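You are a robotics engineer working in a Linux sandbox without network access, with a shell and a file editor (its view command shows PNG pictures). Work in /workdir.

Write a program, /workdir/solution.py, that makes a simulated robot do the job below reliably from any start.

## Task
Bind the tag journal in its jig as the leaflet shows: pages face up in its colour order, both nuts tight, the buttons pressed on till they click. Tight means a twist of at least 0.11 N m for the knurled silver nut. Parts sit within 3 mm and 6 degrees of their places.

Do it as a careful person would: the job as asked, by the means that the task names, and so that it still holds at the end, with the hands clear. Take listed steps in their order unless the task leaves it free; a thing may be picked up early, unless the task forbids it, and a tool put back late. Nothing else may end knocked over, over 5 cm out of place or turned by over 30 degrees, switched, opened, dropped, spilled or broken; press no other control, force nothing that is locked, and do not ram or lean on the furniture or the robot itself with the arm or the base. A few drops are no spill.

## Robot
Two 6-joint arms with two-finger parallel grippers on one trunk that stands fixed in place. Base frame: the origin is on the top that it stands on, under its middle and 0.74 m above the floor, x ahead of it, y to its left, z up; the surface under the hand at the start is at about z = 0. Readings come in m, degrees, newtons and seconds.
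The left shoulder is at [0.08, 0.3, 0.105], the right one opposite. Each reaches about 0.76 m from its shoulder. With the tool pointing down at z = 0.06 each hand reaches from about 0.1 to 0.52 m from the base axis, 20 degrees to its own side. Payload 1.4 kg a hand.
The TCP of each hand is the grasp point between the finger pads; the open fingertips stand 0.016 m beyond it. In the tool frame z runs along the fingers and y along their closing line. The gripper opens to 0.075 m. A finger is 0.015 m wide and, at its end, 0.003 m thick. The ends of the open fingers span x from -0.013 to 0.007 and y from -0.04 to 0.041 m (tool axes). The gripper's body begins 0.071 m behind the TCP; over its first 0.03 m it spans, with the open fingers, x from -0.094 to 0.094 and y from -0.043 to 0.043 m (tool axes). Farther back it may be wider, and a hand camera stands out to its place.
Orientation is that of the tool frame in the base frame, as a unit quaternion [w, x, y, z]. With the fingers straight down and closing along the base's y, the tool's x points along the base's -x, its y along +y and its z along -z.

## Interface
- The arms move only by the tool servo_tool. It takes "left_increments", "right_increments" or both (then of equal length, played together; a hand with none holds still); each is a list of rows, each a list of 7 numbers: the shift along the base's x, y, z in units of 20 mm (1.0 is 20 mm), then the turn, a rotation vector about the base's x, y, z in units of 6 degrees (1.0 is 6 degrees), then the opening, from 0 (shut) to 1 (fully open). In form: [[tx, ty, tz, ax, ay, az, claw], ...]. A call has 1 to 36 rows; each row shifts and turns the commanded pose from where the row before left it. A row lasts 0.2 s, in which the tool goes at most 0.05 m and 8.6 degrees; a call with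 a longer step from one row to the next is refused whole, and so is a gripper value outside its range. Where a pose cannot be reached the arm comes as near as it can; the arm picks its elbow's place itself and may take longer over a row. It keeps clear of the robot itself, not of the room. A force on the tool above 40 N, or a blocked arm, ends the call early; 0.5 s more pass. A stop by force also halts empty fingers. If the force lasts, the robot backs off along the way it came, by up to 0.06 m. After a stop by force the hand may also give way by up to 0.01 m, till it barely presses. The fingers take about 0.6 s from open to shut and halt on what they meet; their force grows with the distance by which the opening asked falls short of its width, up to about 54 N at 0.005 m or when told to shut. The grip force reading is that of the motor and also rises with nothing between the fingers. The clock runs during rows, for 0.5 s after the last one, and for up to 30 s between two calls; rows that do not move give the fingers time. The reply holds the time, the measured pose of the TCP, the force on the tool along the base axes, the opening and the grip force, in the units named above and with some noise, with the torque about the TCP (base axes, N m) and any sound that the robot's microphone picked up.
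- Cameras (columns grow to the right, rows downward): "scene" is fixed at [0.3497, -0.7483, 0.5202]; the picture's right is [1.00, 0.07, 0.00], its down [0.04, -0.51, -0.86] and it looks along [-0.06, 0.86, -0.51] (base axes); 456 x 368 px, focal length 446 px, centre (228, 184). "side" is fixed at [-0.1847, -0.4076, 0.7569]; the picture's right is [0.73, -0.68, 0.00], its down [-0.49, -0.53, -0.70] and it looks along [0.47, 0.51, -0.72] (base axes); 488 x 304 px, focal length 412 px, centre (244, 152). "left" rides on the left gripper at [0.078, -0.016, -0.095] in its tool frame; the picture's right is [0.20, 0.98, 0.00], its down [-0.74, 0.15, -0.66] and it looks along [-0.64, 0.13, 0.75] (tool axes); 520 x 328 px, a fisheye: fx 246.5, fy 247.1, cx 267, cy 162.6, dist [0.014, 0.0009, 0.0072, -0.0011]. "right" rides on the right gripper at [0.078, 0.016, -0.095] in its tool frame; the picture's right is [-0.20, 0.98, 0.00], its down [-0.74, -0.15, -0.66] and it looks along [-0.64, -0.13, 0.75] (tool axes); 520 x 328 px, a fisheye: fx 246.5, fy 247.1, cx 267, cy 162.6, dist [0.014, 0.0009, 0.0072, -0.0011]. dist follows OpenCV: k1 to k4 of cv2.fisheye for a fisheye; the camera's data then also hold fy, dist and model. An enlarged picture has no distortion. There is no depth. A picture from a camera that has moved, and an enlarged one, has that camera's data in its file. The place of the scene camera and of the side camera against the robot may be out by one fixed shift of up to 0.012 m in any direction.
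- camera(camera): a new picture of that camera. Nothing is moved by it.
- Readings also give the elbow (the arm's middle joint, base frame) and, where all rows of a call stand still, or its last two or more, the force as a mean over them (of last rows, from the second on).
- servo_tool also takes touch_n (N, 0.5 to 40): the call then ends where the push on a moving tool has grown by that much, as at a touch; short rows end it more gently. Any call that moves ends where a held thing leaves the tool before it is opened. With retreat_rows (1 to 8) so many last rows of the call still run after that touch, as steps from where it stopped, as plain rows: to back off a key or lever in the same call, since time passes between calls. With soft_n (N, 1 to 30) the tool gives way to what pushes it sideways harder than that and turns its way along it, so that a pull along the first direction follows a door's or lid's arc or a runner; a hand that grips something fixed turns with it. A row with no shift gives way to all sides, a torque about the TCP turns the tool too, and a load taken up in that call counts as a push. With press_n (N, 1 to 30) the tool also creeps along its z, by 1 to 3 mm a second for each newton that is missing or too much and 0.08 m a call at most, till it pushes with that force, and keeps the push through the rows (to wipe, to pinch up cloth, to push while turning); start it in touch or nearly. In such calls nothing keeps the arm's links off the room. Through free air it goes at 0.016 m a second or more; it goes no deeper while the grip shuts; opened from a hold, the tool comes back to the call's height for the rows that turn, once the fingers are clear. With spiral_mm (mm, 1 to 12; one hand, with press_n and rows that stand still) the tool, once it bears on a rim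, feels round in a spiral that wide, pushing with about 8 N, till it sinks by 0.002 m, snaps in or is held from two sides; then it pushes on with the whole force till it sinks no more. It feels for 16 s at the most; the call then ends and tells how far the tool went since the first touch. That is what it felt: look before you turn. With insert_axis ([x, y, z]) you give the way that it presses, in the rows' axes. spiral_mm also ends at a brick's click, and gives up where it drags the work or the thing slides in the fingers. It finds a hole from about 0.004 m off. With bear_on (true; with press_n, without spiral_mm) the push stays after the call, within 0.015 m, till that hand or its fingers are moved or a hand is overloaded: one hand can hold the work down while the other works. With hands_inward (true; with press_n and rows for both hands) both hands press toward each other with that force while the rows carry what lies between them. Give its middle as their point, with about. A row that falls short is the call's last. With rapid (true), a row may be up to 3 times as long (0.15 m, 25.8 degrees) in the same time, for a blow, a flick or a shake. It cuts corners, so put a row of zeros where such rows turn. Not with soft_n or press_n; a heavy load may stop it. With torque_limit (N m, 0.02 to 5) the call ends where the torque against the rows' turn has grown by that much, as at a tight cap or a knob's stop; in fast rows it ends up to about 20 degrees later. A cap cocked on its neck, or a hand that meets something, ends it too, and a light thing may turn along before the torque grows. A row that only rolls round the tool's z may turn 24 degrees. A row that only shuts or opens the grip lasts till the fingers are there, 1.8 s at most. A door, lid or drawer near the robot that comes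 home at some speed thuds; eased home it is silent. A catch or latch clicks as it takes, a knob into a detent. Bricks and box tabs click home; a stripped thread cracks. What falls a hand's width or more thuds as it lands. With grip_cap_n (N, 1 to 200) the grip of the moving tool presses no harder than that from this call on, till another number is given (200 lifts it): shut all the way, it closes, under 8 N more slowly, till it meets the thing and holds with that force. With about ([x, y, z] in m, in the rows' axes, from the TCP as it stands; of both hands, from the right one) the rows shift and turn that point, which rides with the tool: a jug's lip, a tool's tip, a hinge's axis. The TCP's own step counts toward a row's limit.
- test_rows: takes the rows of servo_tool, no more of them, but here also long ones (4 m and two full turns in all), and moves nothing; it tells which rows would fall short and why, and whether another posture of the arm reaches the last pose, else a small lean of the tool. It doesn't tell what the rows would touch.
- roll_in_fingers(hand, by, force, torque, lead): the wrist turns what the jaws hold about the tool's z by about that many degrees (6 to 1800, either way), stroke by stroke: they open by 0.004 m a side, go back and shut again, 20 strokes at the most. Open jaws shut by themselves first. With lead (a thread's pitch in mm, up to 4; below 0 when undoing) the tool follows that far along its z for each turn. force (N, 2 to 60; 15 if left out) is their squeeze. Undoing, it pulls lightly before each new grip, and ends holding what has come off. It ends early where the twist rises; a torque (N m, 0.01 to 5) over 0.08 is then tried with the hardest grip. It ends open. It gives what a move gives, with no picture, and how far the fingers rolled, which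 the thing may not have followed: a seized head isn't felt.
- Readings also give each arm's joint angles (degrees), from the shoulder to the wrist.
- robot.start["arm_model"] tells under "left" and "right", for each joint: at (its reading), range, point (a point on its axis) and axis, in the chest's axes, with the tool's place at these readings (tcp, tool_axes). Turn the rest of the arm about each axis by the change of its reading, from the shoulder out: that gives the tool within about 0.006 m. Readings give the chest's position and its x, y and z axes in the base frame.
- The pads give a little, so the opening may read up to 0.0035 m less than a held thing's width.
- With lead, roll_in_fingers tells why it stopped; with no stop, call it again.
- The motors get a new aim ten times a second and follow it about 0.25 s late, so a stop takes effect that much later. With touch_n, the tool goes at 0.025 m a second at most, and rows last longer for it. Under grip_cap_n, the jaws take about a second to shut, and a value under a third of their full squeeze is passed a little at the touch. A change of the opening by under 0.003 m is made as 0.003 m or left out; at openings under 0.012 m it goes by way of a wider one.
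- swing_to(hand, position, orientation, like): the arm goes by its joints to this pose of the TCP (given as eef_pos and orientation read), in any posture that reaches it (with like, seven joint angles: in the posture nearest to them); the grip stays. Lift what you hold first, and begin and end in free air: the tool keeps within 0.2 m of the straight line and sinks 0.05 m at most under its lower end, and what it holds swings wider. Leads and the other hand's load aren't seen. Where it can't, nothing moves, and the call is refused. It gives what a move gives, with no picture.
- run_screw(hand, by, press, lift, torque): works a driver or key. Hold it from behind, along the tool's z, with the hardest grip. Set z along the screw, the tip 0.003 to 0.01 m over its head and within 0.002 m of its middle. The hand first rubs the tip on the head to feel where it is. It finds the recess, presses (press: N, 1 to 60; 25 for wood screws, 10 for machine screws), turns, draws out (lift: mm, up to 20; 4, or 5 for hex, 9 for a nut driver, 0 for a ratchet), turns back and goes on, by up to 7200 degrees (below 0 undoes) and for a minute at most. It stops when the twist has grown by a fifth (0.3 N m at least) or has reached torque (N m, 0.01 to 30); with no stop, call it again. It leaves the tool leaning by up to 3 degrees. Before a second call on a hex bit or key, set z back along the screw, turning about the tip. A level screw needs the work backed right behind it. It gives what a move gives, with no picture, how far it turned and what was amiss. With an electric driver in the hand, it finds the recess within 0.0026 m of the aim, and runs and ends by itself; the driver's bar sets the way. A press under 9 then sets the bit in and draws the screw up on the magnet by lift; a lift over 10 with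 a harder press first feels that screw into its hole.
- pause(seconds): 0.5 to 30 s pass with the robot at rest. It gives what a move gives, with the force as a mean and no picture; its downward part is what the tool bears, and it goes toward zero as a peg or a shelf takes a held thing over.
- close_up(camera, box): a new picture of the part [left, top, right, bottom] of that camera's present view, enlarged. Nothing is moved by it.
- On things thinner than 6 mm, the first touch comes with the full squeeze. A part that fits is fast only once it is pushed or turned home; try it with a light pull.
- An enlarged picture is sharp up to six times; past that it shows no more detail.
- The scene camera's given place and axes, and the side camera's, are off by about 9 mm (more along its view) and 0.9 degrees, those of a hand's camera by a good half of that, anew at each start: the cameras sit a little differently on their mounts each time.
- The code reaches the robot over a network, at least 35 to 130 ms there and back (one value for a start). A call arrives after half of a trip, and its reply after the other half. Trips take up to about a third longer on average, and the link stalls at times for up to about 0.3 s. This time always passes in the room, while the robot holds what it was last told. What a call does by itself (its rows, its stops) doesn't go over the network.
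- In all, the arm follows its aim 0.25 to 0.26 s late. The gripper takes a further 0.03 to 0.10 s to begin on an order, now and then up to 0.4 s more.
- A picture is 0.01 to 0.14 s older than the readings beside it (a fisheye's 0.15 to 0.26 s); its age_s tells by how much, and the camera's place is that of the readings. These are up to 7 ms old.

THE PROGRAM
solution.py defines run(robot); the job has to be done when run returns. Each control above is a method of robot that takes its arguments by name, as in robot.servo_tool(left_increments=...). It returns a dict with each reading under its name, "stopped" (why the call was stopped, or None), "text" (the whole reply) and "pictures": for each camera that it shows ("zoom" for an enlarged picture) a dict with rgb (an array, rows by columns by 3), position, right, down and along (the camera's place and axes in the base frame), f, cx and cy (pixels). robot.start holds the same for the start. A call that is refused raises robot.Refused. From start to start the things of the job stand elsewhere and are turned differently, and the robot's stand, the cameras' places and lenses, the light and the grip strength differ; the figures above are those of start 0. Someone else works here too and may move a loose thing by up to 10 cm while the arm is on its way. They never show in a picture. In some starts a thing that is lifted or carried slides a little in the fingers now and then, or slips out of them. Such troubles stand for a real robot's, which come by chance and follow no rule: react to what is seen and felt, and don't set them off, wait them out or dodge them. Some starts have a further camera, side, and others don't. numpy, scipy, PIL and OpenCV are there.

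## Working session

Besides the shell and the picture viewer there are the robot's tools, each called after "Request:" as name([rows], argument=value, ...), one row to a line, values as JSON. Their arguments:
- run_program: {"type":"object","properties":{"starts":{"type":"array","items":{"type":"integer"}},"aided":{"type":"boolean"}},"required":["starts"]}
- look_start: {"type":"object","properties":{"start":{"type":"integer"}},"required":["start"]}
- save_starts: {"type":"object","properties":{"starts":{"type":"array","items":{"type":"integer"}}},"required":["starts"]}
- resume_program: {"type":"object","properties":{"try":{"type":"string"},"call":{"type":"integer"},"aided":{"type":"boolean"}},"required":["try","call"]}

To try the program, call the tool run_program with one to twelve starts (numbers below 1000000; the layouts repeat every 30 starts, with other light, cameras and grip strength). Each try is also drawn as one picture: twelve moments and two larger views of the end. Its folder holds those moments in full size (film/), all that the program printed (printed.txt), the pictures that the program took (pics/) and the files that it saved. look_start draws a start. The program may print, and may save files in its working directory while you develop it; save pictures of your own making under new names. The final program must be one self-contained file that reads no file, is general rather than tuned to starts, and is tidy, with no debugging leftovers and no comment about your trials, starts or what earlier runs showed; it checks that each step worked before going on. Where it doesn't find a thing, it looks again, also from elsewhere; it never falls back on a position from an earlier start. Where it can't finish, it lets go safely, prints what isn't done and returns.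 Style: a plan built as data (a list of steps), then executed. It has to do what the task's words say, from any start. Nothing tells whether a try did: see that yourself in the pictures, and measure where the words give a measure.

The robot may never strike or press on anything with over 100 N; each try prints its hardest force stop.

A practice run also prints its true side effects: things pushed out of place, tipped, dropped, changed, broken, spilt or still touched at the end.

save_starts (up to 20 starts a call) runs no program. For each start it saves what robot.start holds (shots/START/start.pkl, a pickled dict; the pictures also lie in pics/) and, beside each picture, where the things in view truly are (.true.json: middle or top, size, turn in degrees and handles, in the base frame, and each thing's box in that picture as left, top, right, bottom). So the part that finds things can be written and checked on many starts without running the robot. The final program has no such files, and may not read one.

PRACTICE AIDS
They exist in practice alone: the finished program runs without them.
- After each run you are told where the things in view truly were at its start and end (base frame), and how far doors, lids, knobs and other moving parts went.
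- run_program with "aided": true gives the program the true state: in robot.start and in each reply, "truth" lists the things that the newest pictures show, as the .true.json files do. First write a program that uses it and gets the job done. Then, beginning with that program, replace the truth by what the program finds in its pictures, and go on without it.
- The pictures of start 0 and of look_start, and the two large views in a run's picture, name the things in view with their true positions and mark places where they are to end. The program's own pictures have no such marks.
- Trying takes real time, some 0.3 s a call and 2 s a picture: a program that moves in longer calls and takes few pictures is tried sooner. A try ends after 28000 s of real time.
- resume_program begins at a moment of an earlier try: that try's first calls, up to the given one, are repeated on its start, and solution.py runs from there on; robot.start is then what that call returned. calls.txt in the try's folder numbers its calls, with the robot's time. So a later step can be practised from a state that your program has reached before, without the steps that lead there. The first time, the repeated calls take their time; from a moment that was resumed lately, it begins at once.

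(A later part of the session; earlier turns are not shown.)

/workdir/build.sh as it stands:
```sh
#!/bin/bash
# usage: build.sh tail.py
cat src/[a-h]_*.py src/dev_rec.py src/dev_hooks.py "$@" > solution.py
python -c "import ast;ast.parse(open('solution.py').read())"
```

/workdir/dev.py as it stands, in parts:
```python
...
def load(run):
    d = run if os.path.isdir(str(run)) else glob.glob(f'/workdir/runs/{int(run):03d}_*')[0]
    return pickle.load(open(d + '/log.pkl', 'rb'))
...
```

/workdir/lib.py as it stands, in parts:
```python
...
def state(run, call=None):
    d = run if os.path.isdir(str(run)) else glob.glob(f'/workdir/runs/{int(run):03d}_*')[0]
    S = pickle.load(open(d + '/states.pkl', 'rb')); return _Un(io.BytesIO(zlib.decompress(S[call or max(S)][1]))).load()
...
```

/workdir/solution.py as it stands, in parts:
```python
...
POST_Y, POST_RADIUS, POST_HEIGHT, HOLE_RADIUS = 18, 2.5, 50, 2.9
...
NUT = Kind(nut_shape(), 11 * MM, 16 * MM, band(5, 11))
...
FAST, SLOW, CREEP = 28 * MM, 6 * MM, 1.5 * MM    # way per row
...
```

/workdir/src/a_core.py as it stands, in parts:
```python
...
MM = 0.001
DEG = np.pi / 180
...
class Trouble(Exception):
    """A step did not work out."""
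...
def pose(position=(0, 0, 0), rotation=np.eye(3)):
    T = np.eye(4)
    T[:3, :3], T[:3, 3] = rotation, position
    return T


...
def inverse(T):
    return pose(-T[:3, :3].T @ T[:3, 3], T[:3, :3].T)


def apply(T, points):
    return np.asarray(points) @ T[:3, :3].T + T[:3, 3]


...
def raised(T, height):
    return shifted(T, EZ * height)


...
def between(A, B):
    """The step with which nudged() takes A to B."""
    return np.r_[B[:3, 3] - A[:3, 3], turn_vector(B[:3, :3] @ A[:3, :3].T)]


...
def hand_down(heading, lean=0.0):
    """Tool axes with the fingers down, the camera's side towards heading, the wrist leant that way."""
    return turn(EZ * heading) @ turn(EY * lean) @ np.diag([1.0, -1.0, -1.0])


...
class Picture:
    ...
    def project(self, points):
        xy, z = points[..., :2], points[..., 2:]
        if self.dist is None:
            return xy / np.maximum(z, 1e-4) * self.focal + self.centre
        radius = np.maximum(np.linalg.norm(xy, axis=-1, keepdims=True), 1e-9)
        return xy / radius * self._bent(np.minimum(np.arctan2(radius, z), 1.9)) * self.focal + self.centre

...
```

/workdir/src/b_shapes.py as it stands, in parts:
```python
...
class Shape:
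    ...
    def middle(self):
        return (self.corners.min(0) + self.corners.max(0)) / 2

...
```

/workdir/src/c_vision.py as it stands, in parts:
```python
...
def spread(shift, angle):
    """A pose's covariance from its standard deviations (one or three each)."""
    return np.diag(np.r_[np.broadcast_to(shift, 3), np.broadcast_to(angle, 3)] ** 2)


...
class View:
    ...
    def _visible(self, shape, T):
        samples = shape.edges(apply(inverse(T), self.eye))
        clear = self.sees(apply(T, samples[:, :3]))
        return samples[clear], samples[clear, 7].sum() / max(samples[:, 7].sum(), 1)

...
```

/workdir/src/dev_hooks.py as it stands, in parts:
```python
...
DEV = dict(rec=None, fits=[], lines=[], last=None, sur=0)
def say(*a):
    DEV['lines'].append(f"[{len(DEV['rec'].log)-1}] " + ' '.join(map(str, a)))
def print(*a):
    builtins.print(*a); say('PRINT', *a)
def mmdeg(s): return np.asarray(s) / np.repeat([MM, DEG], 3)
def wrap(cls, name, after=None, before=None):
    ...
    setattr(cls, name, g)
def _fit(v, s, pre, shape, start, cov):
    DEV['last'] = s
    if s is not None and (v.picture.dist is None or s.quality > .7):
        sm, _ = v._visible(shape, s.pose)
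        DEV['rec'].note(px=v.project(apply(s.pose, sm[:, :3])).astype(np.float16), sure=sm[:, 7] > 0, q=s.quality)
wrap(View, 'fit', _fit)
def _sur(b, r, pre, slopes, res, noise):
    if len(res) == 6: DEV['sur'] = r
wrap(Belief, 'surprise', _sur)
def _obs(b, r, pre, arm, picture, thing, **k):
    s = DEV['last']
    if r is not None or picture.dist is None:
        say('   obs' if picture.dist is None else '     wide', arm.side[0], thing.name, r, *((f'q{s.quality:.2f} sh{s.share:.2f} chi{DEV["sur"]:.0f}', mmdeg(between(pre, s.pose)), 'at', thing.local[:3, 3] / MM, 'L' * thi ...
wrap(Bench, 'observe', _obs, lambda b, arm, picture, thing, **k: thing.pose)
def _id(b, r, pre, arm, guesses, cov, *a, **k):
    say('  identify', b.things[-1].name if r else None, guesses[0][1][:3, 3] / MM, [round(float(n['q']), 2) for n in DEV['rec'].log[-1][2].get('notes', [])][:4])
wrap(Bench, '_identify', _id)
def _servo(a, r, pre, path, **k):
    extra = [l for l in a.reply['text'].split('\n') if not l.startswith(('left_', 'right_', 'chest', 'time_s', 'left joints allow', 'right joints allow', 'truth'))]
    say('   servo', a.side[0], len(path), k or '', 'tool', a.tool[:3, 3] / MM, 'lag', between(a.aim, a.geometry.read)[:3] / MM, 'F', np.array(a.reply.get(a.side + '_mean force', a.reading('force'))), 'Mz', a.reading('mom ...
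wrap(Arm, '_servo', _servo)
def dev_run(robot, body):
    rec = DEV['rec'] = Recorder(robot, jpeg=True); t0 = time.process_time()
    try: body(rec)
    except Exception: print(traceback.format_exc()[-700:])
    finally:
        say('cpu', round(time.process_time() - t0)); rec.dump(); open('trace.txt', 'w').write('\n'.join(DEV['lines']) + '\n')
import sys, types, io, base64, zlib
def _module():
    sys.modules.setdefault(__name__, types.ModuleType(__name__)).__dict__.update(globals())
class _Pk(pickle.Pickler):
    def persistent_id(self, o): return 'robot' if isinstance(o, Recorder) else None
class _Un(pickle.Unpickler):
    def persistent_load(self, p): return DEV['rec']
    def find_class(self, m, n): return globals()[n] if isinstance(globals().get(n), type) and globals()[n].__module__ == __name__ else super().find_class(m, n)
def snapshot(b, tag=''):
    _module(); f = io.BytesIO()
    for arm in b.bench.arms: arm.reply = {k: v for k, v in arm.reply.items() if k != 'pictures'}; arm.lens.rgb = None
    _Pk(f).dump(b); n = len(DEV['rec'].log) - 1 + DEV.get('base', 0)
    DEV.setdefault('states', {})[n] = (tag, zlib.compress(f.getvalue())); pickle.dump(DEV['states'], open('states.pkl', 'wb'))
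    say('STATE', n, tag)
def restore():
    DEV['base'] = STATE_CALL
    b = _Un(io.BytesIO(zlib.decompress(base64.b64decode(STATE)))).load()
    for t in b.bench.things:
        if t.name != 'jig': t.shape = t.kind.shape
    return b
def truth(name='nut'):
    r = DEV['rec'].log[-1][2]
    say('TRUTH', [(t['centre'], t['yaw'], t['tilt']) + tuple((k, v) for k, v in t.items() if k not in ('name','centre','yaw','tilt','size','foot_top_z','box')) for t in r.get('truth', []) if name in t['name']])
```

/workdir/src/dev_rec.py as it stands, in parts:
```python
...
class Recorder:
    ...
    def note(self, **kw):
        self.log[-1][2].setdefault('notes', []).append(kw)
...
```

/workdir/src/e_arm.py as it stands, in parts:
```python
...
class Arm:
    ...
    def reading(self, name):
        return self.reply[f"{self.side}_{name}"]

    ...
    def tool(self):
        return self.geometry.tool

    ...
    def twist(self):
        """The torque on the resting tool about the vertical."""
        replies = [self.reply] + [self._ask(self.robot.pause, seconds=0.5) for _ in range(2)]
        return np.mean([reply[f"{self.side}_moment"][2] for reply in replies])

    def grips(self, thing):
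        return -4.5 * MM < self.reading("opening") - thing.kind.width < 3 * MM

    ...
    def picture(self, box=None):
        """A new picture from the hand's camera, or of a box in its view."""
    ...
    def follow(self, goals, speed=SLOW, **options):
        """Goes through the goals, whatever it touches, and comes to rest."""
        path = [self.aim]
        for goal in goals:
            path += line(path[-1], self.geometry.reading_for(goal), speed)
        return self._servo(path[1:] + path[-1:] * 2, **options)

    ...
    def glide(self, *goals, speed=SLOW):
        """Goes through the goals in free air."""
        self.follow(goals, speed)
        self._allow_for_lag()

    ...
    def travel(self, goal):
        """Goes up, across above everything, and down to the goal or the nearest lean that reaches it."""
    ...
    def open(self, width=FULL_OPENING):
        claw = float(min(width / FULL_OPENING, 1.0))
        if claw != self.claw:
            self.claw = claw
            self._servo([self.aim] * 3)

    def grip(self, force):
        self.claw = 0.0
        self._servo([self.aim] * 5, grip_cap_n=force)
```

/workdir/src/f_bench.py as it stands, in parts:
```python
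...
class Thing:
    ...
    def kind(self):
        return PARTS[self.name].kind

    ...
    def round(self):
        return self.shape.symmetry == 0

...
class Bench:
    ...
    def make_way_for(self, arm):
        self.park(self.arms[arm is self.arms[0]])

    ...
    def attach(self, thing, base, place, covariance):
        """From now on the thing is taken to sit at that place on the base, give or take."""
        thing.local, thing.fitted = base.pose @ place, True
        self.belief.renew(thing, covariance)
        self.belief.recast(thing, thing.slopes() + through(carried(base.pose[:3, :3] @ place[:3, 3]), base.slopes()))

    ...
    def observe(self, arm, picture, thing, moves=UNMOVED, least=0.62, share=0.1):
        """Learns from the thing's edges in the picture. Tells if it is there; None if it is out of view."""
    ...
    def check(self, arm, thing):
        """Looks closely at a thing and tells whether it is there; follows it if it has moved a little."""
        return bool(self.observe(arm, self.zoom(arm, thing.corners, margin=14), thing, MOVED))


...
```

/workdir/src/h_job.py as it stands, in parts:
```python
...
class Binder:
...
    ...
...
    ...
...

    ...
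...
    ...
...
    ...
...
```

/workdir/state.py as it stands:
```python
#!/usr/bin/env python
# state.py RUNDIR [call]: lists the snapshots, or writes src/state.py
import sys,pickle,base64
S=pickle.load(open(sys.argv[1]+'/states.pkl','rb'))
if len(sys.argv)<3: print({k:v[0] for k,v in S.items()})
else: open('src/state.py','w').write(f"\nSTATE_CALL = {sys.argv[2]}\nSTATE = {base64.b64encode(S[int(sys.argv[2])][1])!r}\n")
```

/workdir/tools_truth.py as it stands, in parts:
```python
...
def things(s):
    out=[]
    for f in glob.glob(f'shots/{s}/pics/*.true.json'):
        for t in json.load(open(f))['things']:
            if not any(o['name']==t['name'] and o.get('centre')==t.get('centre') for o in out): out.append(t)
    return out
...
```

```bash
        for level in JIG_TOP + np.array([0, 18, 36] if thorough else [0]) * MM:
            for T in view.flat_candidates(kinds[0], level):
                if np.linalg.norm(apply(T, middle) - view.eye) < 0.35 and not self._taken(apply(T, middle), family, thorough):
                    hints += [view.fit(kind.shape, T, covariance) for kind in kinds]
        hints = [hint for hint in hints if hint and hint.share > 0.6 and hint.quality > 0.7]
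        tried = []
        for hint in sorted(hints, key=lambda hint: -hint.quality):
            T = arm.geometry.camera @ inverse(view.camera) @ hint.pose
            fresh = not any(within(T, other, 2 * MM, 3 * DEG) for other in tried)
            wanted = any(PARTS[name].kind in kinds for name in self.missing())
            if fresh and wanted and len(tried) < 8 and not self._taken(apply(T, middle), family, thorough):
                self._identify(arm, [([(kind, T) for kind in kinds], covariance)])
                tried.append(T)

    def _seek_small(self, arm, picture, family, kinds, thorough):
        view = self.bench.view(arm, picture)
        spots = [spot for spot in view.small_candidates(BOARD_TOP + 3 * MM)
                 if np.linalg.norm(spot - view.eye) < 0.3 and not self._taken(spot, family, thorough)
                 and sum(np.linalg.norm(spot - tried) < 12 * MM for tried in self.dead_ends) < 3]
        for spot in spots[:8 if thorough else 5]:
            attempts = []
            for tipped, angles in ((False, (6, 6, 3)), (True, (12, 12, 12))):
                covariance = spread(3 * MM, np.array(angles) * DEG)
                covariance[:3, :3] += np.outer(spot - view.eye, spot - view.eye) * (0.08 if thorough else 0.03) ** 2
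                attempts.append(([(kind, pose(spot, rotation) @ pose(-kind.shape.middle))
                                  for kind in kinds for rotation in attitudes(kind, tipped)], covariance))
            wanted = any(PARTS[name].kind in kinds for name in self.missing())
            if wanted and not self._taken(spot, family, thorough) and not self._identify(arm, attempts):
                self.dead_ends.append(spot)

    def _seek(self, arm, T, thorough=False):
        """Looks for all that is missing, with the tool at T."""
        self.bench.make_way_for(arm)
        arm.travel(T)
        arm.open()
        picture = self.bench.look(arm)
        for method, family in ((self._seek_flat, [JIG]), (self._seek_flat, [PAGE]), (self._seek_flat, [COVER]),
                               (self._seek_flat, [SPACER, BAR]), (self._seek_small, [NUT, SMALL_BUTTON, LARGE_BUTTON])):
            kinds = [kind for kind in family if any(PARTS[name].kind is kind for name in self.missing())]
            if kinds:
                method(arm, picture, family, kinds, thorough)

    def survey(self):
        bench = self.bench
        for arm, place in itertools.product(bench.arms, FIRST_LOOKS):
            self._seek(arm, lookout(arm, *place))
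        for arm, place in itertools.product(bench.arms[::-1], FURTHER_LOOKS):
            if self.missing():
                self._seek(arm, lookout(arm, *place))
        self.find("jig").shape = FRAME
        bench.stands = [(TAG_STANDS if thing.shape.symmetry == 1 else STRIP_STAND, raised(thing.pose, STAND_TOP - thing.pose[2, 3]))
                        for thing in bench.things if not thing.round and thing.name != "jig" and thing.pose[2, 3] > JIG_TOP]

    def _lookouts(self, place):
        """Arms and poses from which to search: round the place first, then everywhere."""
        general = [(arm, lookout(arm, *spot)) for arm in self.bench.arms for spot in FIRST_LOOKS + FURTHER_LOOKS]
        if place is None:
            return general
        near, arm = [], self.bench.arms[int(place[1] < 0)]
        foot = arm.chain.points[0]
        for angle, back in ((0, 40), (85, 80), (-85, 80), (0, 130), (0, -50)):
            rotation = hand_down(arm.easy_heading(place) + angle * DEG)
            span = (place + rotation[:, 0] * back * MM - foot)[:2]
            position = foot[:2] + unit(span) * np.clip(np.linalg.norm(span), 0.18, 0.42)
            if position[0] > 0.14:
                near.append((arm, pose((*position, LOOK_HEIGHT), rotation)))
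        return near + sorted(general, key=lambda entry: np.linalg.norm(apply(entry[1], -0.06 * EX) - place))

    def find(self, name):
        """A loose part of that name; one that has strayed from its stand comes first."""
        self.dead_ends = []
        for arm, T in self._lookouts(self.bench.lost.get(name)):
            if name in self.missing():
                self._seek(arm, T, thorough=True)
        known = [thing for thing in self.bench.named(name) if thing.loose]
        if not known:
            raise Trouble(f"no {name} is to be seen")
        return min(known, key=lambda thing: (thing.levelled and thing.pose[2, 3] > JIG_TOP, -thing.pose[1, 3]))
EOF
cat > src/g_reach.py <<'EOF'


# ---------------------------------------------------------------- choosing arm and grasp

# start: the tool's pose on the thing where it lies
Route = namedtuple("Route", "cost arm start opening")
NO_ROUTE = Route(np.inf, None, None, None)
DETOUR_COST = 45


def symmetries(kind):
    """The moves that leave a part looking as it did."""
    count = kind.shape.symmetry or 24
    turns = [flat_pose(0, 0, 0, 2 * np.pi * k / count) for k in range(count)]
    return turns + [T @ swung(kind.shape.middle, EY * np.pi) for T in turns if kind is NUT]


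def grasps(thing, T):
    """(cost, the tool's pose in the thing's frame) for the ways to hold a thing that lies at T."""
    found = []
    for lean in np.arange(-125, 126, 5) * DEG if thing.round else np.arange(-20, 36, 5) * DEG:
        if thing.round:
            pad = thing.shape.middle + EZ * min(abs(lean) / (30 * DEG), 1) * 2 * MM
            found.append((0, pose(pad, hand_down(np.arctan2(T[2, 1], T[2, 0]), lean)) @ pose((-MM, 0, -13.5 * MM))))
            continue
        below = 2 * MM + abs(lean) * 3 * MM if T[2, 3] > JIG_TOP else MM
        for heading, offset in itertools.product((0, np.pi), (0, 12, 25, 50) if thing.shape.symmetry == 1 else (0,)):
            rotation = hand_down(heading, lean)
            x, z = -offset * MM - rotation[0] @ (MM, 0, 13 * MM), -below - (FINGERTIPS @ rotation[2]).min()
            found.append((offset + 5 * (heading == 0), pose((x, 0, z), rotation)))
    return found


def slant(T):
    """The angle, in degrees, between the tool and straight down."""
    return np.arccos(np.clip(-T[2, 2], -1, 1)) / DEG


@lru_cache
def hand_points(*openings):
    """Points on the hand with each of the openings, and the room that is wanted round each point."""
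    shapes = [fingers_shape(opening) for opening in openings]
    points = np.vstack([shape.samples[::2, :3] for shape in shapes] + [shape.corners for shape in shapes]
                       + [np.array(block((50, 100), (-45, 0, 45), [-71])) * MM])
    return points, 3 * MM + 0.25 * (16 * MM - points[:, 2])


class Planner:
    """Weighs the ways to pick a thing up and set it down, by reach, lean and room for the hand."""

    def __init__(self, bench):
        self.bench = bench

    def _obstacles(self, subject):
        jig = self.bench.jig
        return ([(FEET, np.eye(4)), (LEAFLET, jig.pose), (POSTS, jig.pose)] + self.bench.stands
                + [(thing.shape, thing.pose) for thing in self.bench.things if thing is not subject])

    @staticmethod
    def _clearance(points, solids):
        return np.min([shape.distance(apply(inverse(T), points)) for shape, T in solids], axis=0)

    def cost(self, arm, T, thing, opening, lift):
        """Of having the hand round the thing at T, and that much higher. Infinite where it cannot be."""
        if slant(T) > 42 or (slack := min(arm.slack(T), arm.slack(raised(T, lift))) / DEG) < 6:
            return np.inf
        points, room = hand_points(thing.kind.width, opening)
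        solids = self._obstacles(thing) + [(TABLE, np.eye(4)), (BOARD, self.bench.jig.pose)]
        crowding = (1 - self._clearance(apply(raised(T, 4 * MM), points), solids) / room).clip(0).max()
        return slant(T) + 0.5 * max(0, 25 - slack) + 80 * crowding ** 2 if crowding < 1.1 else np.inf

    def placing(self, arm, thing, grasp, seat, lift, tipping=False):
        """The cost and the thing's pose for the easiest way to bring it to the seat with that grasp.

        With tipping, a round part may be let go aslant, to fall upright by itself.
        """
        best = np.inf, None
        for angle in (0, 15, -15, 30, -30) if tipping and thing.round else (0,):
            for symmetry in symmetries(thing.kind) if 2 * abs(angle) < best[0] else []:
                T = seat @ symmetry @ swung(thing.shape.middle, grasp[:3, 1] * angle * DEG)
                T = raised(T, seat[2, 3] - apply(T, thing.shape.corners)[:, 2].min()) if angle else T
                cost = 2 * abs(angle) + self.cost(arm, T @ grasp, thing, thing.kind.width + 10 * MM, lift)
                if cost < best[0]:
                    best = cost, T
        return best

    def _route(self, thing, T, seat, lift, tipping=False):
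        """The easiest way for one arm to bring the thing from the pose T to the seat."""
        best = NO_ROUTE
        openings = [(0, thing.kind.width + 18 * MM), (8, thing.kind.width + 8 * MM)]
        for extra, grasp in sorted(grasps(thing, T), key=lambda entry: entry[0] + 2 * slant(entry[1])):
            starts = [T @ symmetry @ grasp for symmetry in symmetries(thing.kind)]
            for arm in self.bench.arms:
                if extra + min(map(slant, starts)) + 1.5 * min(slant(grasp), 180 - slant(grasp)) >= best.cost:
                    continue
                known = extra + 1.5 * self.placing(arm, thing, grasp, seat, lift, tipping)[0]
                for (narrow, opening), start in itertools.product(openings, starts):
                    if known + narrow + slant(start) < best.cost - 0.5:
                        cost = known + narrow + self.cost(arm, start, thing, opening, 30 * MM)
                        best = min(best, Route(cost, arm, start, opening), key=lambda route: route.cost)
        return best

    def rests(self, thing):
        """Poses at which the thing can be set down for a while, the best for both arms first."""
        bench = self.bench
        if not thing.round:
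            others = [other for other in bench.things if other is not thing]
            vacant = [T for shape, T in bench.stands if shape.symmetry == thing.shape.symmetry
                      and all(other.gap(apply(T, thing.kind.face)).min() > 15 * MM for other in others)]
            return sorted(vacant, key=lambda T: np.linalg.norm(T[:2, 3]))
        found, solids = [], self._obstacles(thing)
        for x, y in itertools.product(np.arange(0.13, 0.42, 0.02), np.arange(-0.18, 0.19, 0.03)):
            around = np.c_[np.vstack([ring(x, y, 30 * MM, 12), (x, y)]), np.zeros(13)]
            on_board = self._clearance(around, [(BOARD, bench.jig.pose)]) < 0
            if on_board.all() or not on_board.any():
                place = np.array([x, y, BOARD_TOP if on_board.all() else TABLE_TOP])
                room = min(self._clearance(place + EZ * 2 * MM, solids), 40 * MM)
                found.append((np.hypot(x - 0.25, y) - 10 * room, pose(place)))
        return [T for _, T in sorted(found, key=lambda entry: entry[0])[:4]]

    def way(self, thing, seat, lift):
        """The route that the thing takes next, and the rest that it leads to if not to the seat."""
        direct = self._route(thing, thing.pose, seat, lift)
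        for rest in self.rests(thing) if direct.cost > DETOUR_COST else []:
            if not within(rest, thing.pose, 20 * MM, np.inf) or thing.pose[2, 2] < 0.9:
                first = self._route(thing, thing.pose, rest, 30 * MM, tipping=True)
                if DETOUR_COST + first.cost < direct.cost:
                    if DETOUR_COST + first.cost + self._route(thing, rest, seat, lift).cost < direct.cost:
                        return first, rest
        if direct is NO_ROUTE:
            raise Trouble(f"no arm can bring the {thing.name} from where it lies")
        return direct, None
EOF
rm src/g_job.py; cat > src/h_job.py <<'EOF'


# ---------------------------------------------------------------- the job

PLATE_GRIP = 25                 # N
FLEX = 0.22 * MM                # by which the tool reads too low for each newton that it presses with
TWIST, FIRMEST_PRESS = 0.17, 34  # N m on a nut, N on a button
AIMS = np.array([(0, 0, 0), (0, 0, 0), (1, 0, 0), (-1, 0, 0), (0, 1, 0), (0, -1, 0),
                 (1, 1, 0), (-1, -1, 0), (1, -1, 0), (-1, 1, 0)]) * 1.2 * MM


class Binder:
    """Carries out the steps of the plan. Each step raises Trouble unless it is seen or felt to have worked."""

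    def __init__(self, robot):
        self.bench = Bench(robot)
        self.scout, self.planner = Scout(self.bench), Planner(self.bench)
        self.posts, self.stud = Thing("posts", POSTS), Thing("stud", STUD)
        self.pile, self.nuts = 0.0, {}

    # -------- fetching

    def _take(self, thing, route):
        """Picks the thing up. False if it turns out to lie elsewhere than the route was made for."""
        bench, arm, planned = self.bench, route.arm, thing.pose

        def goal(height):
            if thing.round:
                return shifted(route.start, thing.middle - apply(planned, thing.shape.middle) + EZ * height)
            return raised(thing.pose @ inverse(planned) @ route.start, height)

        def still_there():
            if not bench.check(arm, thing):
                bench.forget(thing)
                return False
            return within(goal(0), route.start, 6 * MM, 8 * DEG) and thing.pose[:3, 2] @ planned[:3, 2] > np.cos(8 * DEG)

        bench.make_way_for(arm)
        arm.travel(goal(55 * MM))
        arm.open(route.opening)
        bench.look(arm)
        if not still_there():
            return False
        arm.glide(goal(np.ptp(thing.corners[:, 2]) + 8 * MM))
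        if not still_there():
            return False
        arm.glide(goal(2 * MM), speed=2 * CREEP)
        if not still_there():
            return False
        arm.glide(goal(0), speed=CREEP)
        before = arm.tool
        arm.grip(HARDEST_GRIP if thing.round else PLATE_GRIP)
        if not arm.grips(thing):
            raise Trouble(f"the fingers did not close on the {thing.name}")
        bench.hand_over(thing, arm)
        bench.unsettle(thing, spread(np.array([0.5, 1.5, 0.4]) * MM + np.abs((inverse(before) @ arm.tool)[:3, 3]), 0.7 * DEG))
        arm.glide(raised(arm.tool, 28 * MM))
        if not bench.check(arm, thing):
            raise Trouble(f"the {thing.name} does not sit in the fingers as it should")
        return True

    def _release(self, arm):
        thing = arm.held
        self.bench.hand_over(thing, None)
        arm.open(thing.kind.width + 10 * MM)
        arm.glide(raised(arm.tool, 25 * MM))

    def _put_down(self, arm, rests):
        thing = arm.held
        poses = (self.planner.placing(arm, thing, inverse(thing.local), rest, 30 * MM, tipping=True)[1] for rest in rests)
        T = next((T for T in poses if T is not None), None)
        if T is None:
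            raise Trouble(f"there is nowhere to put the {thing.name} down")
        floor = apply(T, thing.shape.corners)[:, 2].min() if thing.round else BOARD_TOP
        arm.travel(raised(T, 20 * MM) @ inverse(thing.local))
        self.bench.check(arm, thing)
        goal = arm.above(raised(T, 0.5 * MM) @ inverse(thing.local), floor)
        arm.glide(raised(goal, 5 * MM))
        arm.glide(goal, speed=CREEP)
        self._release(arm)
        thing.local = nudged(thing.local, np.r_[0, 0, 0, righting(thing.pose[:3, 2])])
        if thing.pose[2, 2] < 0:
            thing.local = thing.local @ swung(thing.shape.middle, EY * np.pi)
        self.bench.unsettle(thing, MOVED[1])
        if not self.bench.check(arm, thing):
            self.bench.forget(thing)

    def _fetch(self, name, seat, lift):
        """Returns an arm that holds a part of that name and can bring it to the seat from that much higher."""
        for _ in range(8):
            thing = self.scout.find(name)
            route, rest = self.planner.way(thing, seat, lift)
            if self._take(thing, route):
                if rest is None:
                    return route.arm
                self._put_down(route.arm, [rest])
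        raise Trouble(f"the {name} could not be taken")

    # -------- setting a part on posts or on a stud

    def _sight(self, arm, pins, thing):
        """Measures the jig, the pins and the thing that goes on them in one picture."""
        bench, jig = self.bench, self.bench.jig
        if pins is self.posts:
            scene = apply(jig.pose, np.array(block((-20, 23), (-42, 42), (0, POST_HEIGHT))) * MM)
        else:
            scene = apply(pins.pose, np.array(block((-20, 20), (-28, 28), [0])) * MM)
        near_end = thing.corners[thing.shape.corners[:, 0] > -20 * MM]
        picture = bench.zoom(arm, np.vstack([scene, near_end, apply(thing.pose, -8 * MM * EX)]))
        if not bench.observe(arm, picture, thing, MOVED) and thing.holder and not bench.check(arm, thing):
            raise Trouble(f"the {thing.name} has shifted in the fingers")
        if pins is self.posts:
            bench.observe(arm, picture, jig, share=0.05)
        else:
            bench.observe(arm, picture, bench.named("red cover")[0])
        bench.observe(arm, picture, pins, share=0.12 if pins is self.posts else 0.6)

    def _sinks(self, arm, goal):
        """Lowers the part past the pins' tips, where it is at the goal, and tells whether it went on."""
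        idle = arm.thrust
        for _ in range(7):
            arm.push(goal, 2.5 * MM)
            force = arm.thrust - idle
            if goal[2, 3] - arm.tool[2, 3] - FLEX * max(force, 0) > 3.5 * MM:
                return True
            if force > 9:
                break
        return False

    def _slip_on(self, arm, pins, seat, tips):
        """Starts the held part on the pins. Seat and the tips' height are in the pins' frame.

        Returns the part's pose on its seat, turned as suits the arm.
        """
        thing, rise = arm.held, tips - seat[2, 3]
        T = self.planner.placing(arm, thing, inverse(thing.local), pins.pose @ seat, rise + 10 * MM)[1]
        if T is None:
            raise Trouble(f"the {thing.name} sits awkwardly in the fingers")
        seat, clicks = inverse(pins.pose) @ T, arm.clicks

        def goal(height, shift=0.0):
            return shifted(pins.pose @ raised(seat, rise + height) @ inverse(thing.local), shift)

        if thing.round:
            aside = -unit(goal(0)[:3, 0] * (1, 1, 0)) * thing.kind.width * 0.7
        else:
            aside = -pins.pose[:3, 0] * 30 * MM
        arm.travel(goal(14 * MM, aside))
        for aim in AIMS:
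            self._sight(arm, pins, thing)
            for height in (9, 5, 3):
                arm.glide(goal(height * MM, aim), speed=SLOW if height == 9 else CREEP)
                self._sight(arm, pins, thing)
            if self._sinks(arm, goal(0, aim)) or arm.clicks > clicks:
                return seat
            arm.glide(goal(10 * MM, aim), goal(12 * MM, aside))
            self.bench.unsettle(pins, spread(np.array([0.4, 0.4, 0]) * MM, np.array([0, 0, 0.4]) * DEG))
        raise Trouble(f"the {thing.name} does not go on")

    def _expect_posts(self):
        play = spread(np.array([0.5, 0.5, 0.1]) * MM, np.array([0.1, 0.1, 0.5]) * DEG)
        self.bench.attach(self.posts, self.bench.jig, np.eye(4), play)

    def _confirm(self, arm, thing, pins, seat):
        """Makes sure that a part that has been let go lies on its seat."""
        self.bench.attach(thing, pins, seat, spread(0.8 * MM, 1 * DEG))
        for _ in range(2):
            if self.bench.check(arm, thing):
                off = apply(inverse(pins.pose @ seat), thing.middle) - thing.shape.middle
                if np.linalg.norm(off[:2]) < 4 * MM and abs(off[2]) < 4 * MM:
                    return
            arm.glide(raised(arm.tool, 25 * MM))
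        self.bench.forget(thing)
        raise Trouble(f"the {thing.name} is not seen in its place")

    # -------- the steps

    def survey(self):
        self.scout.survey()

    def thread(self, name):
        self._expect_posts()
        seat, tips = pose(EZ * self.pile), POST_HEIGHT * MM
        thing = self.scout.find(name)
        if any(within(self.posts.pose @ seat @ T, thing.pose, 3 * MM, 4 * DEG) for T in symmetries(thing.kind)):
            thing.fitted = True
        else:
            arm = self._fetch(name, raised(self.posts.pose @ seat, 3 * MM), tips - self.pile + 10 * MM)
            thing = arm.held
            seat = raised(self._slip_on(arm, self.posts, raised(seat, 3 * MM), tips), -3 * MM)
            low = self.posts.pose @ raised(seat, 3 * MM) @ inverse(thing.local)
            arm.glide(arm.above(low, self.posts.pose[2, 3] + self.pile + 1.5 * MM), speed=3 * CREEP)
            self._release(arm)
            self._confirm(arm, thing, self.posts, seat)
        self.pile += thing.kind.height

    def set_nut(self, side):
        self._expect_posts()
        seat = pose(np.array([0, POST_Y if side == "near" else -POST_Y, POST_HEIGHT - 6]) * MM)
        arm = self._fetch("nut", self.posts.pose @ seat, 20 * MM)
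        nut = arm.held
        self._slip_on(arm, self.posts, seat, POST_HEIGHT * MM)
        self._release(arm)
        self._confirm(arm, nut, self.posts, seat)
        self.nuts[side] = nut

    def _stroke(self, place):
        """The arm that can roll farthest at a place, and the headings of its clockwise stroke."""
        strokes = []
        for arm in self.bench.arms:
            headings = arm.easy_heading(place) + np.arange(100, -101, -5) * DEG
            runs = itertools.groupby(headings, lambda heading: arm.slack(pose(place, hand_down(heading))) > 8 * DEG)
            strokes += [(arm, list(run)) for reachable, run in runs if reachable]
        if not strokes:
            raise Trouble("no arm can turn the nut")
        return max(strokes, key=lambda stroke: len(stroke[1]) - np.linalg.norm(place - stroke[0].chain.points[0]))

    def tighten(self, side):
        nut, opening = self.nuts[side], NUT.width + 13 * MM
        self._expect_posts()
        axis = apply(inverse(self.posts.pose), nut.middle)
        spot = np.array([0, np.sign(axis[1]) * POST_Y * MM, self.pile + 20 * MM])
        arm, headings = self._stroke(apply(self.posts.pose, spot))

        def goal(heading):
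            return pose(apply(self.posts.pose, spot), hand_down(heading))

        self.bench.make_way_for(arm)
        arm.travel(raised(goal(headings[0]), 22 * MM))
        arm.open(opening)
        self._sight(arm, self.posts, nut)
        arm.glide(goal(headings[0]), speed=3 * CREEP)
        stiff = 0
        for _ in range(int(4500 * DEG / (headings[0] - headings[-1]))):
            self._sight(arm, self.posts, nut)
            arm.glide(goal(headings[0]), speed=CREEP)
            arm.grip(HARDEST_GRIP)
            if not arm.grips(nut):
                raise Trouble("the fingers did not close on the nut")
            off_centre = pose(((inverse(goal(headings[0])) @ arm.tool)[0, 3], 0, 1.5 * MM))
            turned = arm.follow([goal(heading) @ off_centre for heading in headings], torque_limit=TWIST)
            stiff = stiff + 1 if not turned or arm.twist() > TWIST + 0.05 else 0
            arm.open(opening)
            if stiff == 2:
                arm.glide(raised(arm.tool, 25 * MM))
                return
            here = min(range(len(headings)), key=lambda k: np.linalg.norm(between(goal(headings[k]), arm.tool)[3:]))
            arm.glide(*[goal(heading) for heading in headings[here::-1]])
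        raise Trouble("the nut does not get tight")

    def press_on(self, name):
        bench, cover = self.bench, self.bench.named("red cover")[0]
        bench.unsettle(cover, spread(np.array([0.5, 0.5, 0.3]) * MM, np.array([0.2, 0.2, 1.5]) * DEG))
        bench.attach(self.stud, cover, pose((STUD_X[name] * MM, 0, COVER.height)), spread(np.array([0.5, 0.5, 0.1]) * MM, 0))
        arm = self._fetch(name, self.stud.pose, 20 * MM)
        button, clicks = arm.held, arm.clicks
        seat = self._slip_on(arm, self.stud, np.eye(4), STUD_HEIGHT * MM)
        home = self.stud.pose @ seat @ inverse(button.local)
        for _ in range(16):
            if arm.clicks > clicks or arm.thrust > FIRMEST_PRESS:
                break
            arm.push(home, 2 * MM)
        arm.follow([home], 3 * CREEP)
        if arm.clicks == clicks:
            raise Trouble(f"the {name} did not click")
        self._release(arm)
        bench.attach(button, self.stud, seat, MOVED[0])

    # -------- when something goes wrong

    def free_hands(self):
        """Puts down what a hand holds, notes what it has lost, and lifts both hands clear."""
        for arm in self.bench.arms:
            if arm.held and arm.reading("opening") < arm.held.kind.width / 2:
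                self.bench.forget(arm.held)
            if arm.held:
                self._put_down(arm, self.planner.rests(arm.held))
            elif arm.claw == 0:
                arm.open(arm.reading("opening") + 10 * MM)
            arm.travel(arm.above(arm.tool, CLEAR_HEIGHT))

    def withdraw(self):
        self.free_hands()
        for arm in self.bench.arms:
            self.bench.park(arm)
            arm.open()

    def achieves(self, step):
        for attempt in range(5):
            try:
                if attempt:
                    self.free_hands()
                step.action(self, *step.arguments)
                return True
            except Trouble as trouble:
                print(f"{step.title}: {trouble}")
        return False


Step = namedtuple("Step", "title action arguments", defaults=[()])
PAGE_ORDER = ["black", "pink", "cream", "teal", "yellow", "purple"]
LAYERS = [name for colour in PAGE_ORDER for name in (f"{colour} page", "spacer")] + ["red cover", "brass bar"]
PLAN = ([Step("find the parts", Binder.survey)]
        + [Step(f"thread the {name} on the posts", Binder.thread, [name]) for name in LAYERS]
        + [Step(f"{verb} the {side} nut", action, [side]) for side in ("near", "far")
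           for verb, action in (("set on", Binder.set_nut), ("tighten", Binder.tighten))]
        + [Step("try the near nut again", Binder.tighten, ["near"])]
        + [Step(f"press on the {name}", Binder.press_on, [name]) for name in STUD_X])
LAST_STEP = Step("take the hands away", Binder.withdraw)


def run(robot):
    binder = Binder(robot)
    undone = list(itertools.dropwhile(binder.achieves, PLAN))
    if not binder.achieves(LAST_STEP):
        undone.append(LAST_STEP)
    print("Not done: " + "; ".join(step.title for step in undone) if undone else "The journal is bound.")
EOF
python - <<'EOF'
p='/workdir/src/a_core.py'; s=open(p).read()
s=s.replace('from functools import cached_property','from functools import cached_property, lru_cache')
s=s.replace('''def hand_down(''','''def righting(axis):
    """The least turn, as a vector, that makes the axis vertical."""
    across = np.cross(axis * np.sign(axis[2]), EZ)
    return across / np.sinc(np.arcsin(min(np.linalg.norm(across), 1)) / np.pi)


def hand_down(''')
open(p,'w').write(s)
p='/workdir/src/e_arm.py'; s=open(p).read()
s=s.replace('_above','above'); open(p,'w').write(s)
p='/workdir/src/b_shapes.py'; s=open(p).read()
s=s.replace('''# face: points at which a part shows its own colour
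Kind = namedtuple("Kind", "shape height width face")
''','''class Kind:
    """A part's form. Its face is a set of points at which it shows its own colour."""

    def __init__(self, shape, height, width, face):
        self.shape, self.height, self.width, self.face = shape, height, width, face


''')
open(p,'w').write(s)
EOF
python --version
cat > off30.py <<'EOF'
# offline: planner on the true layouts
from lib import *
import time, types
NAMES={'black tag page':'black page','pink tag page':'pink page','cream tag page':'cream page','teal tag page':'teal page','yellow tag page':'yellow page','purple tag page':'purple page','red front cover':'red cover','brown spacer strip':'spacer','brass binding bar':'brass bar','knurled silver nut':'nut','large cream button':'cream button','small teal button':'teal button'}
REL={'black page':[(0,0)],'teal page':[(.095,0)],'purple page':[(.19,0)],'yellow page':[(.095,-.15)],'cream page':[(.19,-.15)],'pink page':[(.095,-.49)],'red cover':[(.19,-.49)],'spacer':[(-.01,-.115-.056*k) for k in range(6)],'brass bar':[(-.01,-.475)]}
def world(s):
    b=Binder(types.SimpleNamespace(start=start_of(s))); B=b.bench; T=true_things(s)
    bl=np.array([t for t in T if t['name']=='black tag page'][0]['centre'])
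    B.things.append(Thing('jig',FRAME,flat_pose(bl[0]+.105,bl[1]-.263,.013,np.pi/2)))
    for n,ps in REL.items():
        for x,y in ps:
            k=PARTS[n].kind; th=Thing(n,k.shape,flat_pose(bl[0]+x,bl[1]+y+(.0535 if k.shape.symmetry==1 else 0),.017,np.pi/2)); th.levelled=True; B.things.append(th)
            B.stands.append((TAG_STANDS if k.shape.symmetry==1 else STRIP_STAND,th.pose))
    for t in T:
        n=NAMES[t['name']]; k=PARTS[n].kind
        if k.shape.symmetry==0: B.things.append(Thing(n,k.shape,pose(t['centre'],turn(EY*t['tilt']*DEG*np.sign(t['centre'][0]-.3)))@pose(-k.shape.middle)))
    return b
if __name__=='__main__':
  for s in map(int,sys.argv[1:]):
    b=world(s); B=b.bench; jig=B.jig; out=[]; t0=time.time(); pile=0
    def do(th,seat,lift):
        for k in range(3):
            try: r,rest=b.planner.way(th,seat,lift)
            except Trouble as e: out.append(f'!!{th.name}{th.middle}'); return
            if r.cost>20 or rest is not None: out.append(f"{th.name[:8]}:{r.arm.side[0]}{r.cost:.0f}/{slant(r.start):.0f}"+(f'>({rest[0,3]:.2f},{rest[1,3]:.2f})' if rest is not None else ''))
            if rest is None: break
            th.local=rest
        th.local=seat; th.fitted=True
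    for n in LAYERS:
        th=min([t for t in B.named(n) if t.loose],key=lambda t:-t.pose[1,3]); do(th,raised(jig.pose,pile+.003),.06-pile); th.local=raised(jig.pose,pile); pile+=th.kind.height
    for th,y in zip(B.named('nut'),(.018,-.018)): do(th,jig.pose@pose((0,y,.044)),.02)
    for n in STUD_X:
        for th in B.named(n): do(th,jig.pose@pose((STUD_X[n]*MM,0,.037)),.02)
    print(s,f'{time.time()-t0:.0f}s',*out)
EOF
timeout 550 python off30.py 0 1 2 7
```

```text
Python 3.13.15
0 2s pink pag:r34/10 spacer:l26/5 red cove:r35/10 brass ba:r34/10
1 11s black pa:r34/10 cream pa:r35/10 teal pag:r58/20 purple p:l19/0>(0.34,-0.00) nut:r151/40>(0.15,0.00)
2 19s black pa:l30/5 spacer:l25/5 spacer:r20/0 cream pa:l33/5 teal pag:l30/5 yellow p:l30/5 purple p:l32/5 nut:r68/0
7 4s black pa:l28/5 pink pag:l27/5 red cove:l52/15
```

```bash
cd /workdir && python - <<'EOF'
p='/workdir/src/h_job.py'; s=open(p).read()
a=s.index('    def tighten'); b=s.index('    def press_on')
s=s[:a]+'''    def tighten(self, side):
        nut, opening = self.nuts[side], NUT.width + 13 * MM
        self._expect_posts()
        self.bench.attach(nut, self.posts, pose((0, POST_SIDES[side], self.pile + MM)),
                          spread(np.array([0.2, 0.2, 1.5]) * MM, DEG))
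        height = self.posts.pose[2, 3] + self.pile + 20 * MM
        arm, headings = self._stroke(np.r_[nut.middle[:2], height])

        def goal(heading):
            return pose((*nut.middle[:2], height), hand_down(heading))

        self.bench.make_way_for(arm)
        arm.travel(raised(goal(headings[0]), 22 * MM))
        arm.open(opening)
        self._sight(arm, self.posts, nut)
        arm.glide(goal(headings[0]), speed=3 * CREEP)
        stiff = 0
        for _ in range(int(4500 * DEG / (headings[0] - headings[-1]))):
            self._sight(arm, self.posts, nut)
            arm.glide(goal(headings[0]), speed=CREEP)
            arm.grip(HARDEST_GRIP)
            if not arm.grips(nut):
                raise Trouble("the fingers did not close on the nut")
            as_gripped = pose(((inverse(goal(headings[0])) @ arm.tool)[0, 3], 0, 1.5 * MM))
            turned = arm.follow([goal(heading) @ as_gripped for heading in headings], torque_limit=TWIST)
            stiff = stiff + 1 if not turned or arm.twist() > TWIST + 0.05 else 0
            arm.open(opening)
            if stiff == 2:
                arm.glide(raised(arm.tool, 25 * MM))
                return
            self._sight(arm, self.posts, nut)
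            here = np.argmin([np.linalg.norm(between(goal(heading), arm.tool)[3:]) for heading in headings])
            arm.glide(*[goal(heading) for heading in headings[here::-1]])
        raise Trouble("the nut does not get tight")

'''+s[b:]
s=s.replace('''        seat = pose(np.array([0, POST_Y if side == "near" else -POST_Y, POST_HEIGHT - 6]) * MM)''','''        seat = pose((0, POST_SIDES[side], (POST_HEIGHT - 6) * MM))''')
s=s.replace('for side in ("near", "far")','for side in POST_SIDES')
s=s.replace('''AIMS = ''','''POST_SIDES = {"first": POST_Y * MM, "second": -POST_Y * MM}
AIMS = ''')
s=s.replace('"try the near nut again", Binder.tighten, ["near"]','"try the first nut again", Binder.tighten, ["first"]')
s=s.replace('np.arange(100, -101, -5)','np.arange(102, -103, -6)')
s=s.replace('''        if not bench.observe(arm, picture, thing, MOVED) and thing.holder and not bench.check(arm, thing):
''','''        if thing.fitted:
            bench.observe(arm, picture, thing, [spread(np.array([0.15, 0.15, 0.3]) * MM, 0.2 * DEG)])
        elif not bench.observe(arm, picture, thing, MOVED) and not bench.check(arm, thing):
''')
open(p,'w').write(s)

p='/workdir/src/dev_hooks.py'; s=open(p).read()
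a=s.index('def _fit'); b=s.index('def dev_run')
s=s[:a]+'''def _fit(v, s, pre, shape, start, cov):
    DEV['fits'].append(s)
    if s is not None and (v.picture.dist is None or s.quality > .7):
        sm, _ = v._visible(shape, s.pose)
        DEV['rec'].note(px=v.project(apply(s.pose, sm[:, :3])).astype(np.float16), sure=sm[:, 7] > 0, q=s.quality)
wrap(View, 'fit', _fit)
def _sur(b, r, pre, slopes, res, noise):
    if len(res) == 6: DEV['sur'].append(round(r))
wrap(Belief, 'surprise', _sur)
TRUE = {'spacer': 'spacer', 'nut': 'nut', 'red cover': 'red front', 'brass bar': 'brass'}
def true_of(thing, reply=None):
    r = reply or DEV['rec'].log[-1][2]; key = TRUE.get(thing.name, thing.name.replace(' page', ' tag'))
    c = [t for t in r.get('truth', []) if key in t['name']]
    if not c: return ''
    t = min(c, key=lambda t: np.linalg.norm(t['centre'] - thing.middle))
    return f"T{np.round((t['centre'] - thing.middle) / MM).astype(int).tolist()} y{t['yaw']:.0f} t{t['tilt']:.0f}".replace(', ', ',')
def _pre(b, arm, picture, thing, *a, **k):
    DEV['fits'], DEV['sur'] = [], []; return thing.pose
def _obs(b, r, pre, arm, picture, thing, *a, **k):
    F = [s for s in DEV['fits'] if s]
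    if r is not None or picture.dist is None:
        s = max(F, key=lambda s: s.quality) if F else None
        say('   obs' if picture.dist is None else '     wide', arm.side[0], thing.name, r, *(('q' + '/'.join(f'{s.quality*100:.0f}' for s in F), f'sh{s.share:.2f} chi' + '/'.join(map(str, DEV['sur'])), mmdeg(between(pre, s.pose)), 'at', thing.local[:3, 3] / MM, 'L' * int(thing.levelled), true_of(thing)) if s else ()))
wrap(Bench, 'observe', _obs, _pre)
def _id(b, r, pre, arm, attempts):
    say('  identify', b.bench.things[-1].name if r else None, attempts[0][0][0][1][:3, 3] / MM, sorted([round(float(n['q']), 2) for n in DEV['rec'].log[-1][2].get('notes', [])])[::-1][:3], true_of(b.bench.things[-1]) if r else '')
wrap(Scout, '_identify', _id)
def _servo(a, r, pre, path, **k):
    extra = [l[:90] for l in a.reply['text'].split('\\n') if not l.startswith(('left_', 'right_', 'chest', 'time_s', 'left joints allow', 'right joints allow', 'truth'))]
    say('   servo', a.side[0], len(path), *k.values(), 'tool', a.tool[:3, 3] / MM, 'lag', between(a.aim, a.geometry.read)[:3] / MM, 'F', np.round(a.reply.get(a.side + '_mean force', a.reading('force'))).astype(int), 'Mz', a.reading('moment')[2], 'op', round(a.reading('opening') / MM, 1), a.reading('finger_force'), *extra)
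wrap(Arm, '_servo', _servo)
wrap(Arm, 'twist', lambda a, r, pre: say('  twist', round(r, 3)))
wrap(Planner, 'way', lambda p, r, pre, thing, *a: say(' WAY', thing.name, thing.middle / MM, thing.pose[:3, 2] * 57, r[0].arm.side, 'cost', round(r[0].cost), 'z', r[0].start[:3, 2] * 57, 'x', r[0].start[:2, 0], 'op', round(r[0].opening / MM), '' if r[1] is None else ('REST', r[1][:3, 3] / MM)))
wrap(Binder, '_sinks', lambda b, r, pre, arm, goal: say(' SINKS', arm.held.name, r, 'from', pre, 'to', between(goal, arm.tool)[:3] / MM), lambda b, arm, goal: between(goal, arm.tool)[:3] / MM)
wrap(Binder, '_confirm', lambda b, r, pre, arm, thing, pins, seat: say(' SEATED', thing.name, mmdeg(between(pins.pose @ seat, thing.pose))))
wrap(Binder, 'achieves', lambda b, r, pre, step: r and step in PLAN and snapshot(b, (1 + [id(s) for s in PLAN].index(id(step)), step.title)), lambda b, step: say('STEP', step.title))
'''+s[b:]
s=s.replace("sur=0)","sur=[])")
s=s.replace('''        if t.name != 'jig': t.shape = t.kind.shape
''','''        t.shape = FRAME if t.name == 'jig' else t.kind.shape
    b.posts.shape, b.stud.shape = POSTS, STUD
''')
s=s[:s.index("def truth(")]+'''_run = run
def _resume(robot):
    b = restore(); undone = list(itertools.dropwhile(b.achieves, PLAN[STATE_STEP:STATE_END]))
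    b.achieves(LAST_STEP); print('undone', [s.title for s in undone])
def run(robot): dev_run(robot, _resume if 'STATE' in globals() else _run)
'''
open(p,'w').write(s)
open('/workdir/state.py','w').write('''#!/usr/bin/env python
# state.py RUNDIR [call [steps]]: lists the snapshots, or writes src/state.py
import sys,pickle,base64
S=pickle.load(open(sys.argv[1]+'/states.pkl','rb'))
if len(sys.argv)<3: print({k:v[0][1].replace('thread the ','').replace(' on the posts','') for k,v in S.items()})
else:
    tag,data=S[int(sys.argv[2])]
    open('src/state.py','w').write(f"\\nSTATE_CALL = {sys.argv[2]}\\nSTATE_STEP = {tag[0]}\\nSTATE_END = {tag[0]+int(sys.argv[3]) if len(sys.argv)>3 else 99}\\nSTATE = {base64.b64encode(data)!r}\\n")
''')
EOF
./build.sh
```

```text
(no output)
```

Request:
run_program(starts=[0], aided=true)

```text
start 0: the program ran to its end; ended at 1134 s after 585 calls; force stops 0; side effects: none; picture: runs/023_start0/film.png
truly, at the start (base frame, m): black tag page middle [0.243, 0.295, 0.02], turned -90.0 degrees; brown spacer strip middle [0.233, 0.18, 0.019], turned -90.0 degrees; pink tag page middle [0.338, -0.195, 0.02], turned -90.0 degrees; brown spacer strip middle [0.233, 0.124, 0.019], turned -90.0 degrees; cream tag page middle [0.433, 0.145, 0.02], turned -90.0 degrees; brown spacer strip middle [0.233, 0.068, 0.019], turned -90.0 degrees; teal tag page middle [0.338, 0.295, 0.02], turned -90.0 degrees; brown spacer strip middle [0.233, 0.012, 0.019], turned -90.0 degrees; yellow tag page middle [0.338, 0.145, 0.02], turned -90.0 degrees; brown spacer strip middle [0.233, -0.044, 0.019], turned -90.0 degrees; purple tag page middle [0.433, 0.295, 0.02], turned -90.0 degrees; brown spacer strip middle [0.233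, -0.1, 0.019], turned -90.0 degrees; red front cover middle [0.433, -0.195, 0.022], turned -90.0 degrees; brass binding bar middle [0.233, -0.18, 0.019], turned -90.0 degrees; knurled silver nut middle [0.11, 0.001, 0.006], turned 85.0 degrees; knurled silver nut middle [0.065, -0.1, 0.006], turned 15.0 degrees
truly, at the end (base frame, m): black tag page middle [0.349, -0.02, 0.016], turned -90.0 degrees; brown spacer strip middle [0.348, 0.034, 0.017], turned -90.0 degrees; pink tag page middle [0.349, -0.019, 0.021], turned -90.0 degrees; brown spacer strip middle [0.348, 0.034, 0.022], turned -90.0 degrees; cream tag page middle [0.349, -0.019, 0.026], turned -90.0 degrees; brown spacer strip middle [0.349, 0.034, 0.027], turned -90.0 degrees; teal tag page middle [0.349, -0.019, 0.032], turned -90.0 degrees; brown spacer strip middle [0.349, 0.034, 0.033], turned -90.0 degrees; yellow tag page middle [0.348, -0.019, 0.037], turned -90.0 degrees; brown spacer strip middle [0.349, 0.034, 0.038], turned -90.0 degrees; purple tag page middle [0.348, -0.019, 0.043], turned -90.0 degrees; brown spacer strip middle [0.348, 0.035, 0.043], turned -90.0 degrees; red front cover middle [0.348, -0.019, 0.05], turned -90.0 degrees; brass binding bar middle [0.348, 0.034, 0.051], turned -90.0 degrees; knurled silver nut middle [0.11, 0.001, 0.006], turned 85.0 degrees; knurled silver nut middle [0.065, -0.1, 0.006], turned 15.0 degrees
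thread the spacer on the posts: the spacer is not seen in its place
set on the first nut: no arm can bring the nut from where it lies
set on the first nut: no arm can bring the nut from where it lies
set on the first nut: no arm can bring the nut from where it lies
set on the first nut: no arm can bring the nut from where it lies
set on the first nut: no arm can bring the nut from where it lies
Not done: set on the first nut; tighten the first nut; set on the second nut; tighten the second nut; try the first nut again; press on the teal button; press on the cream button
```

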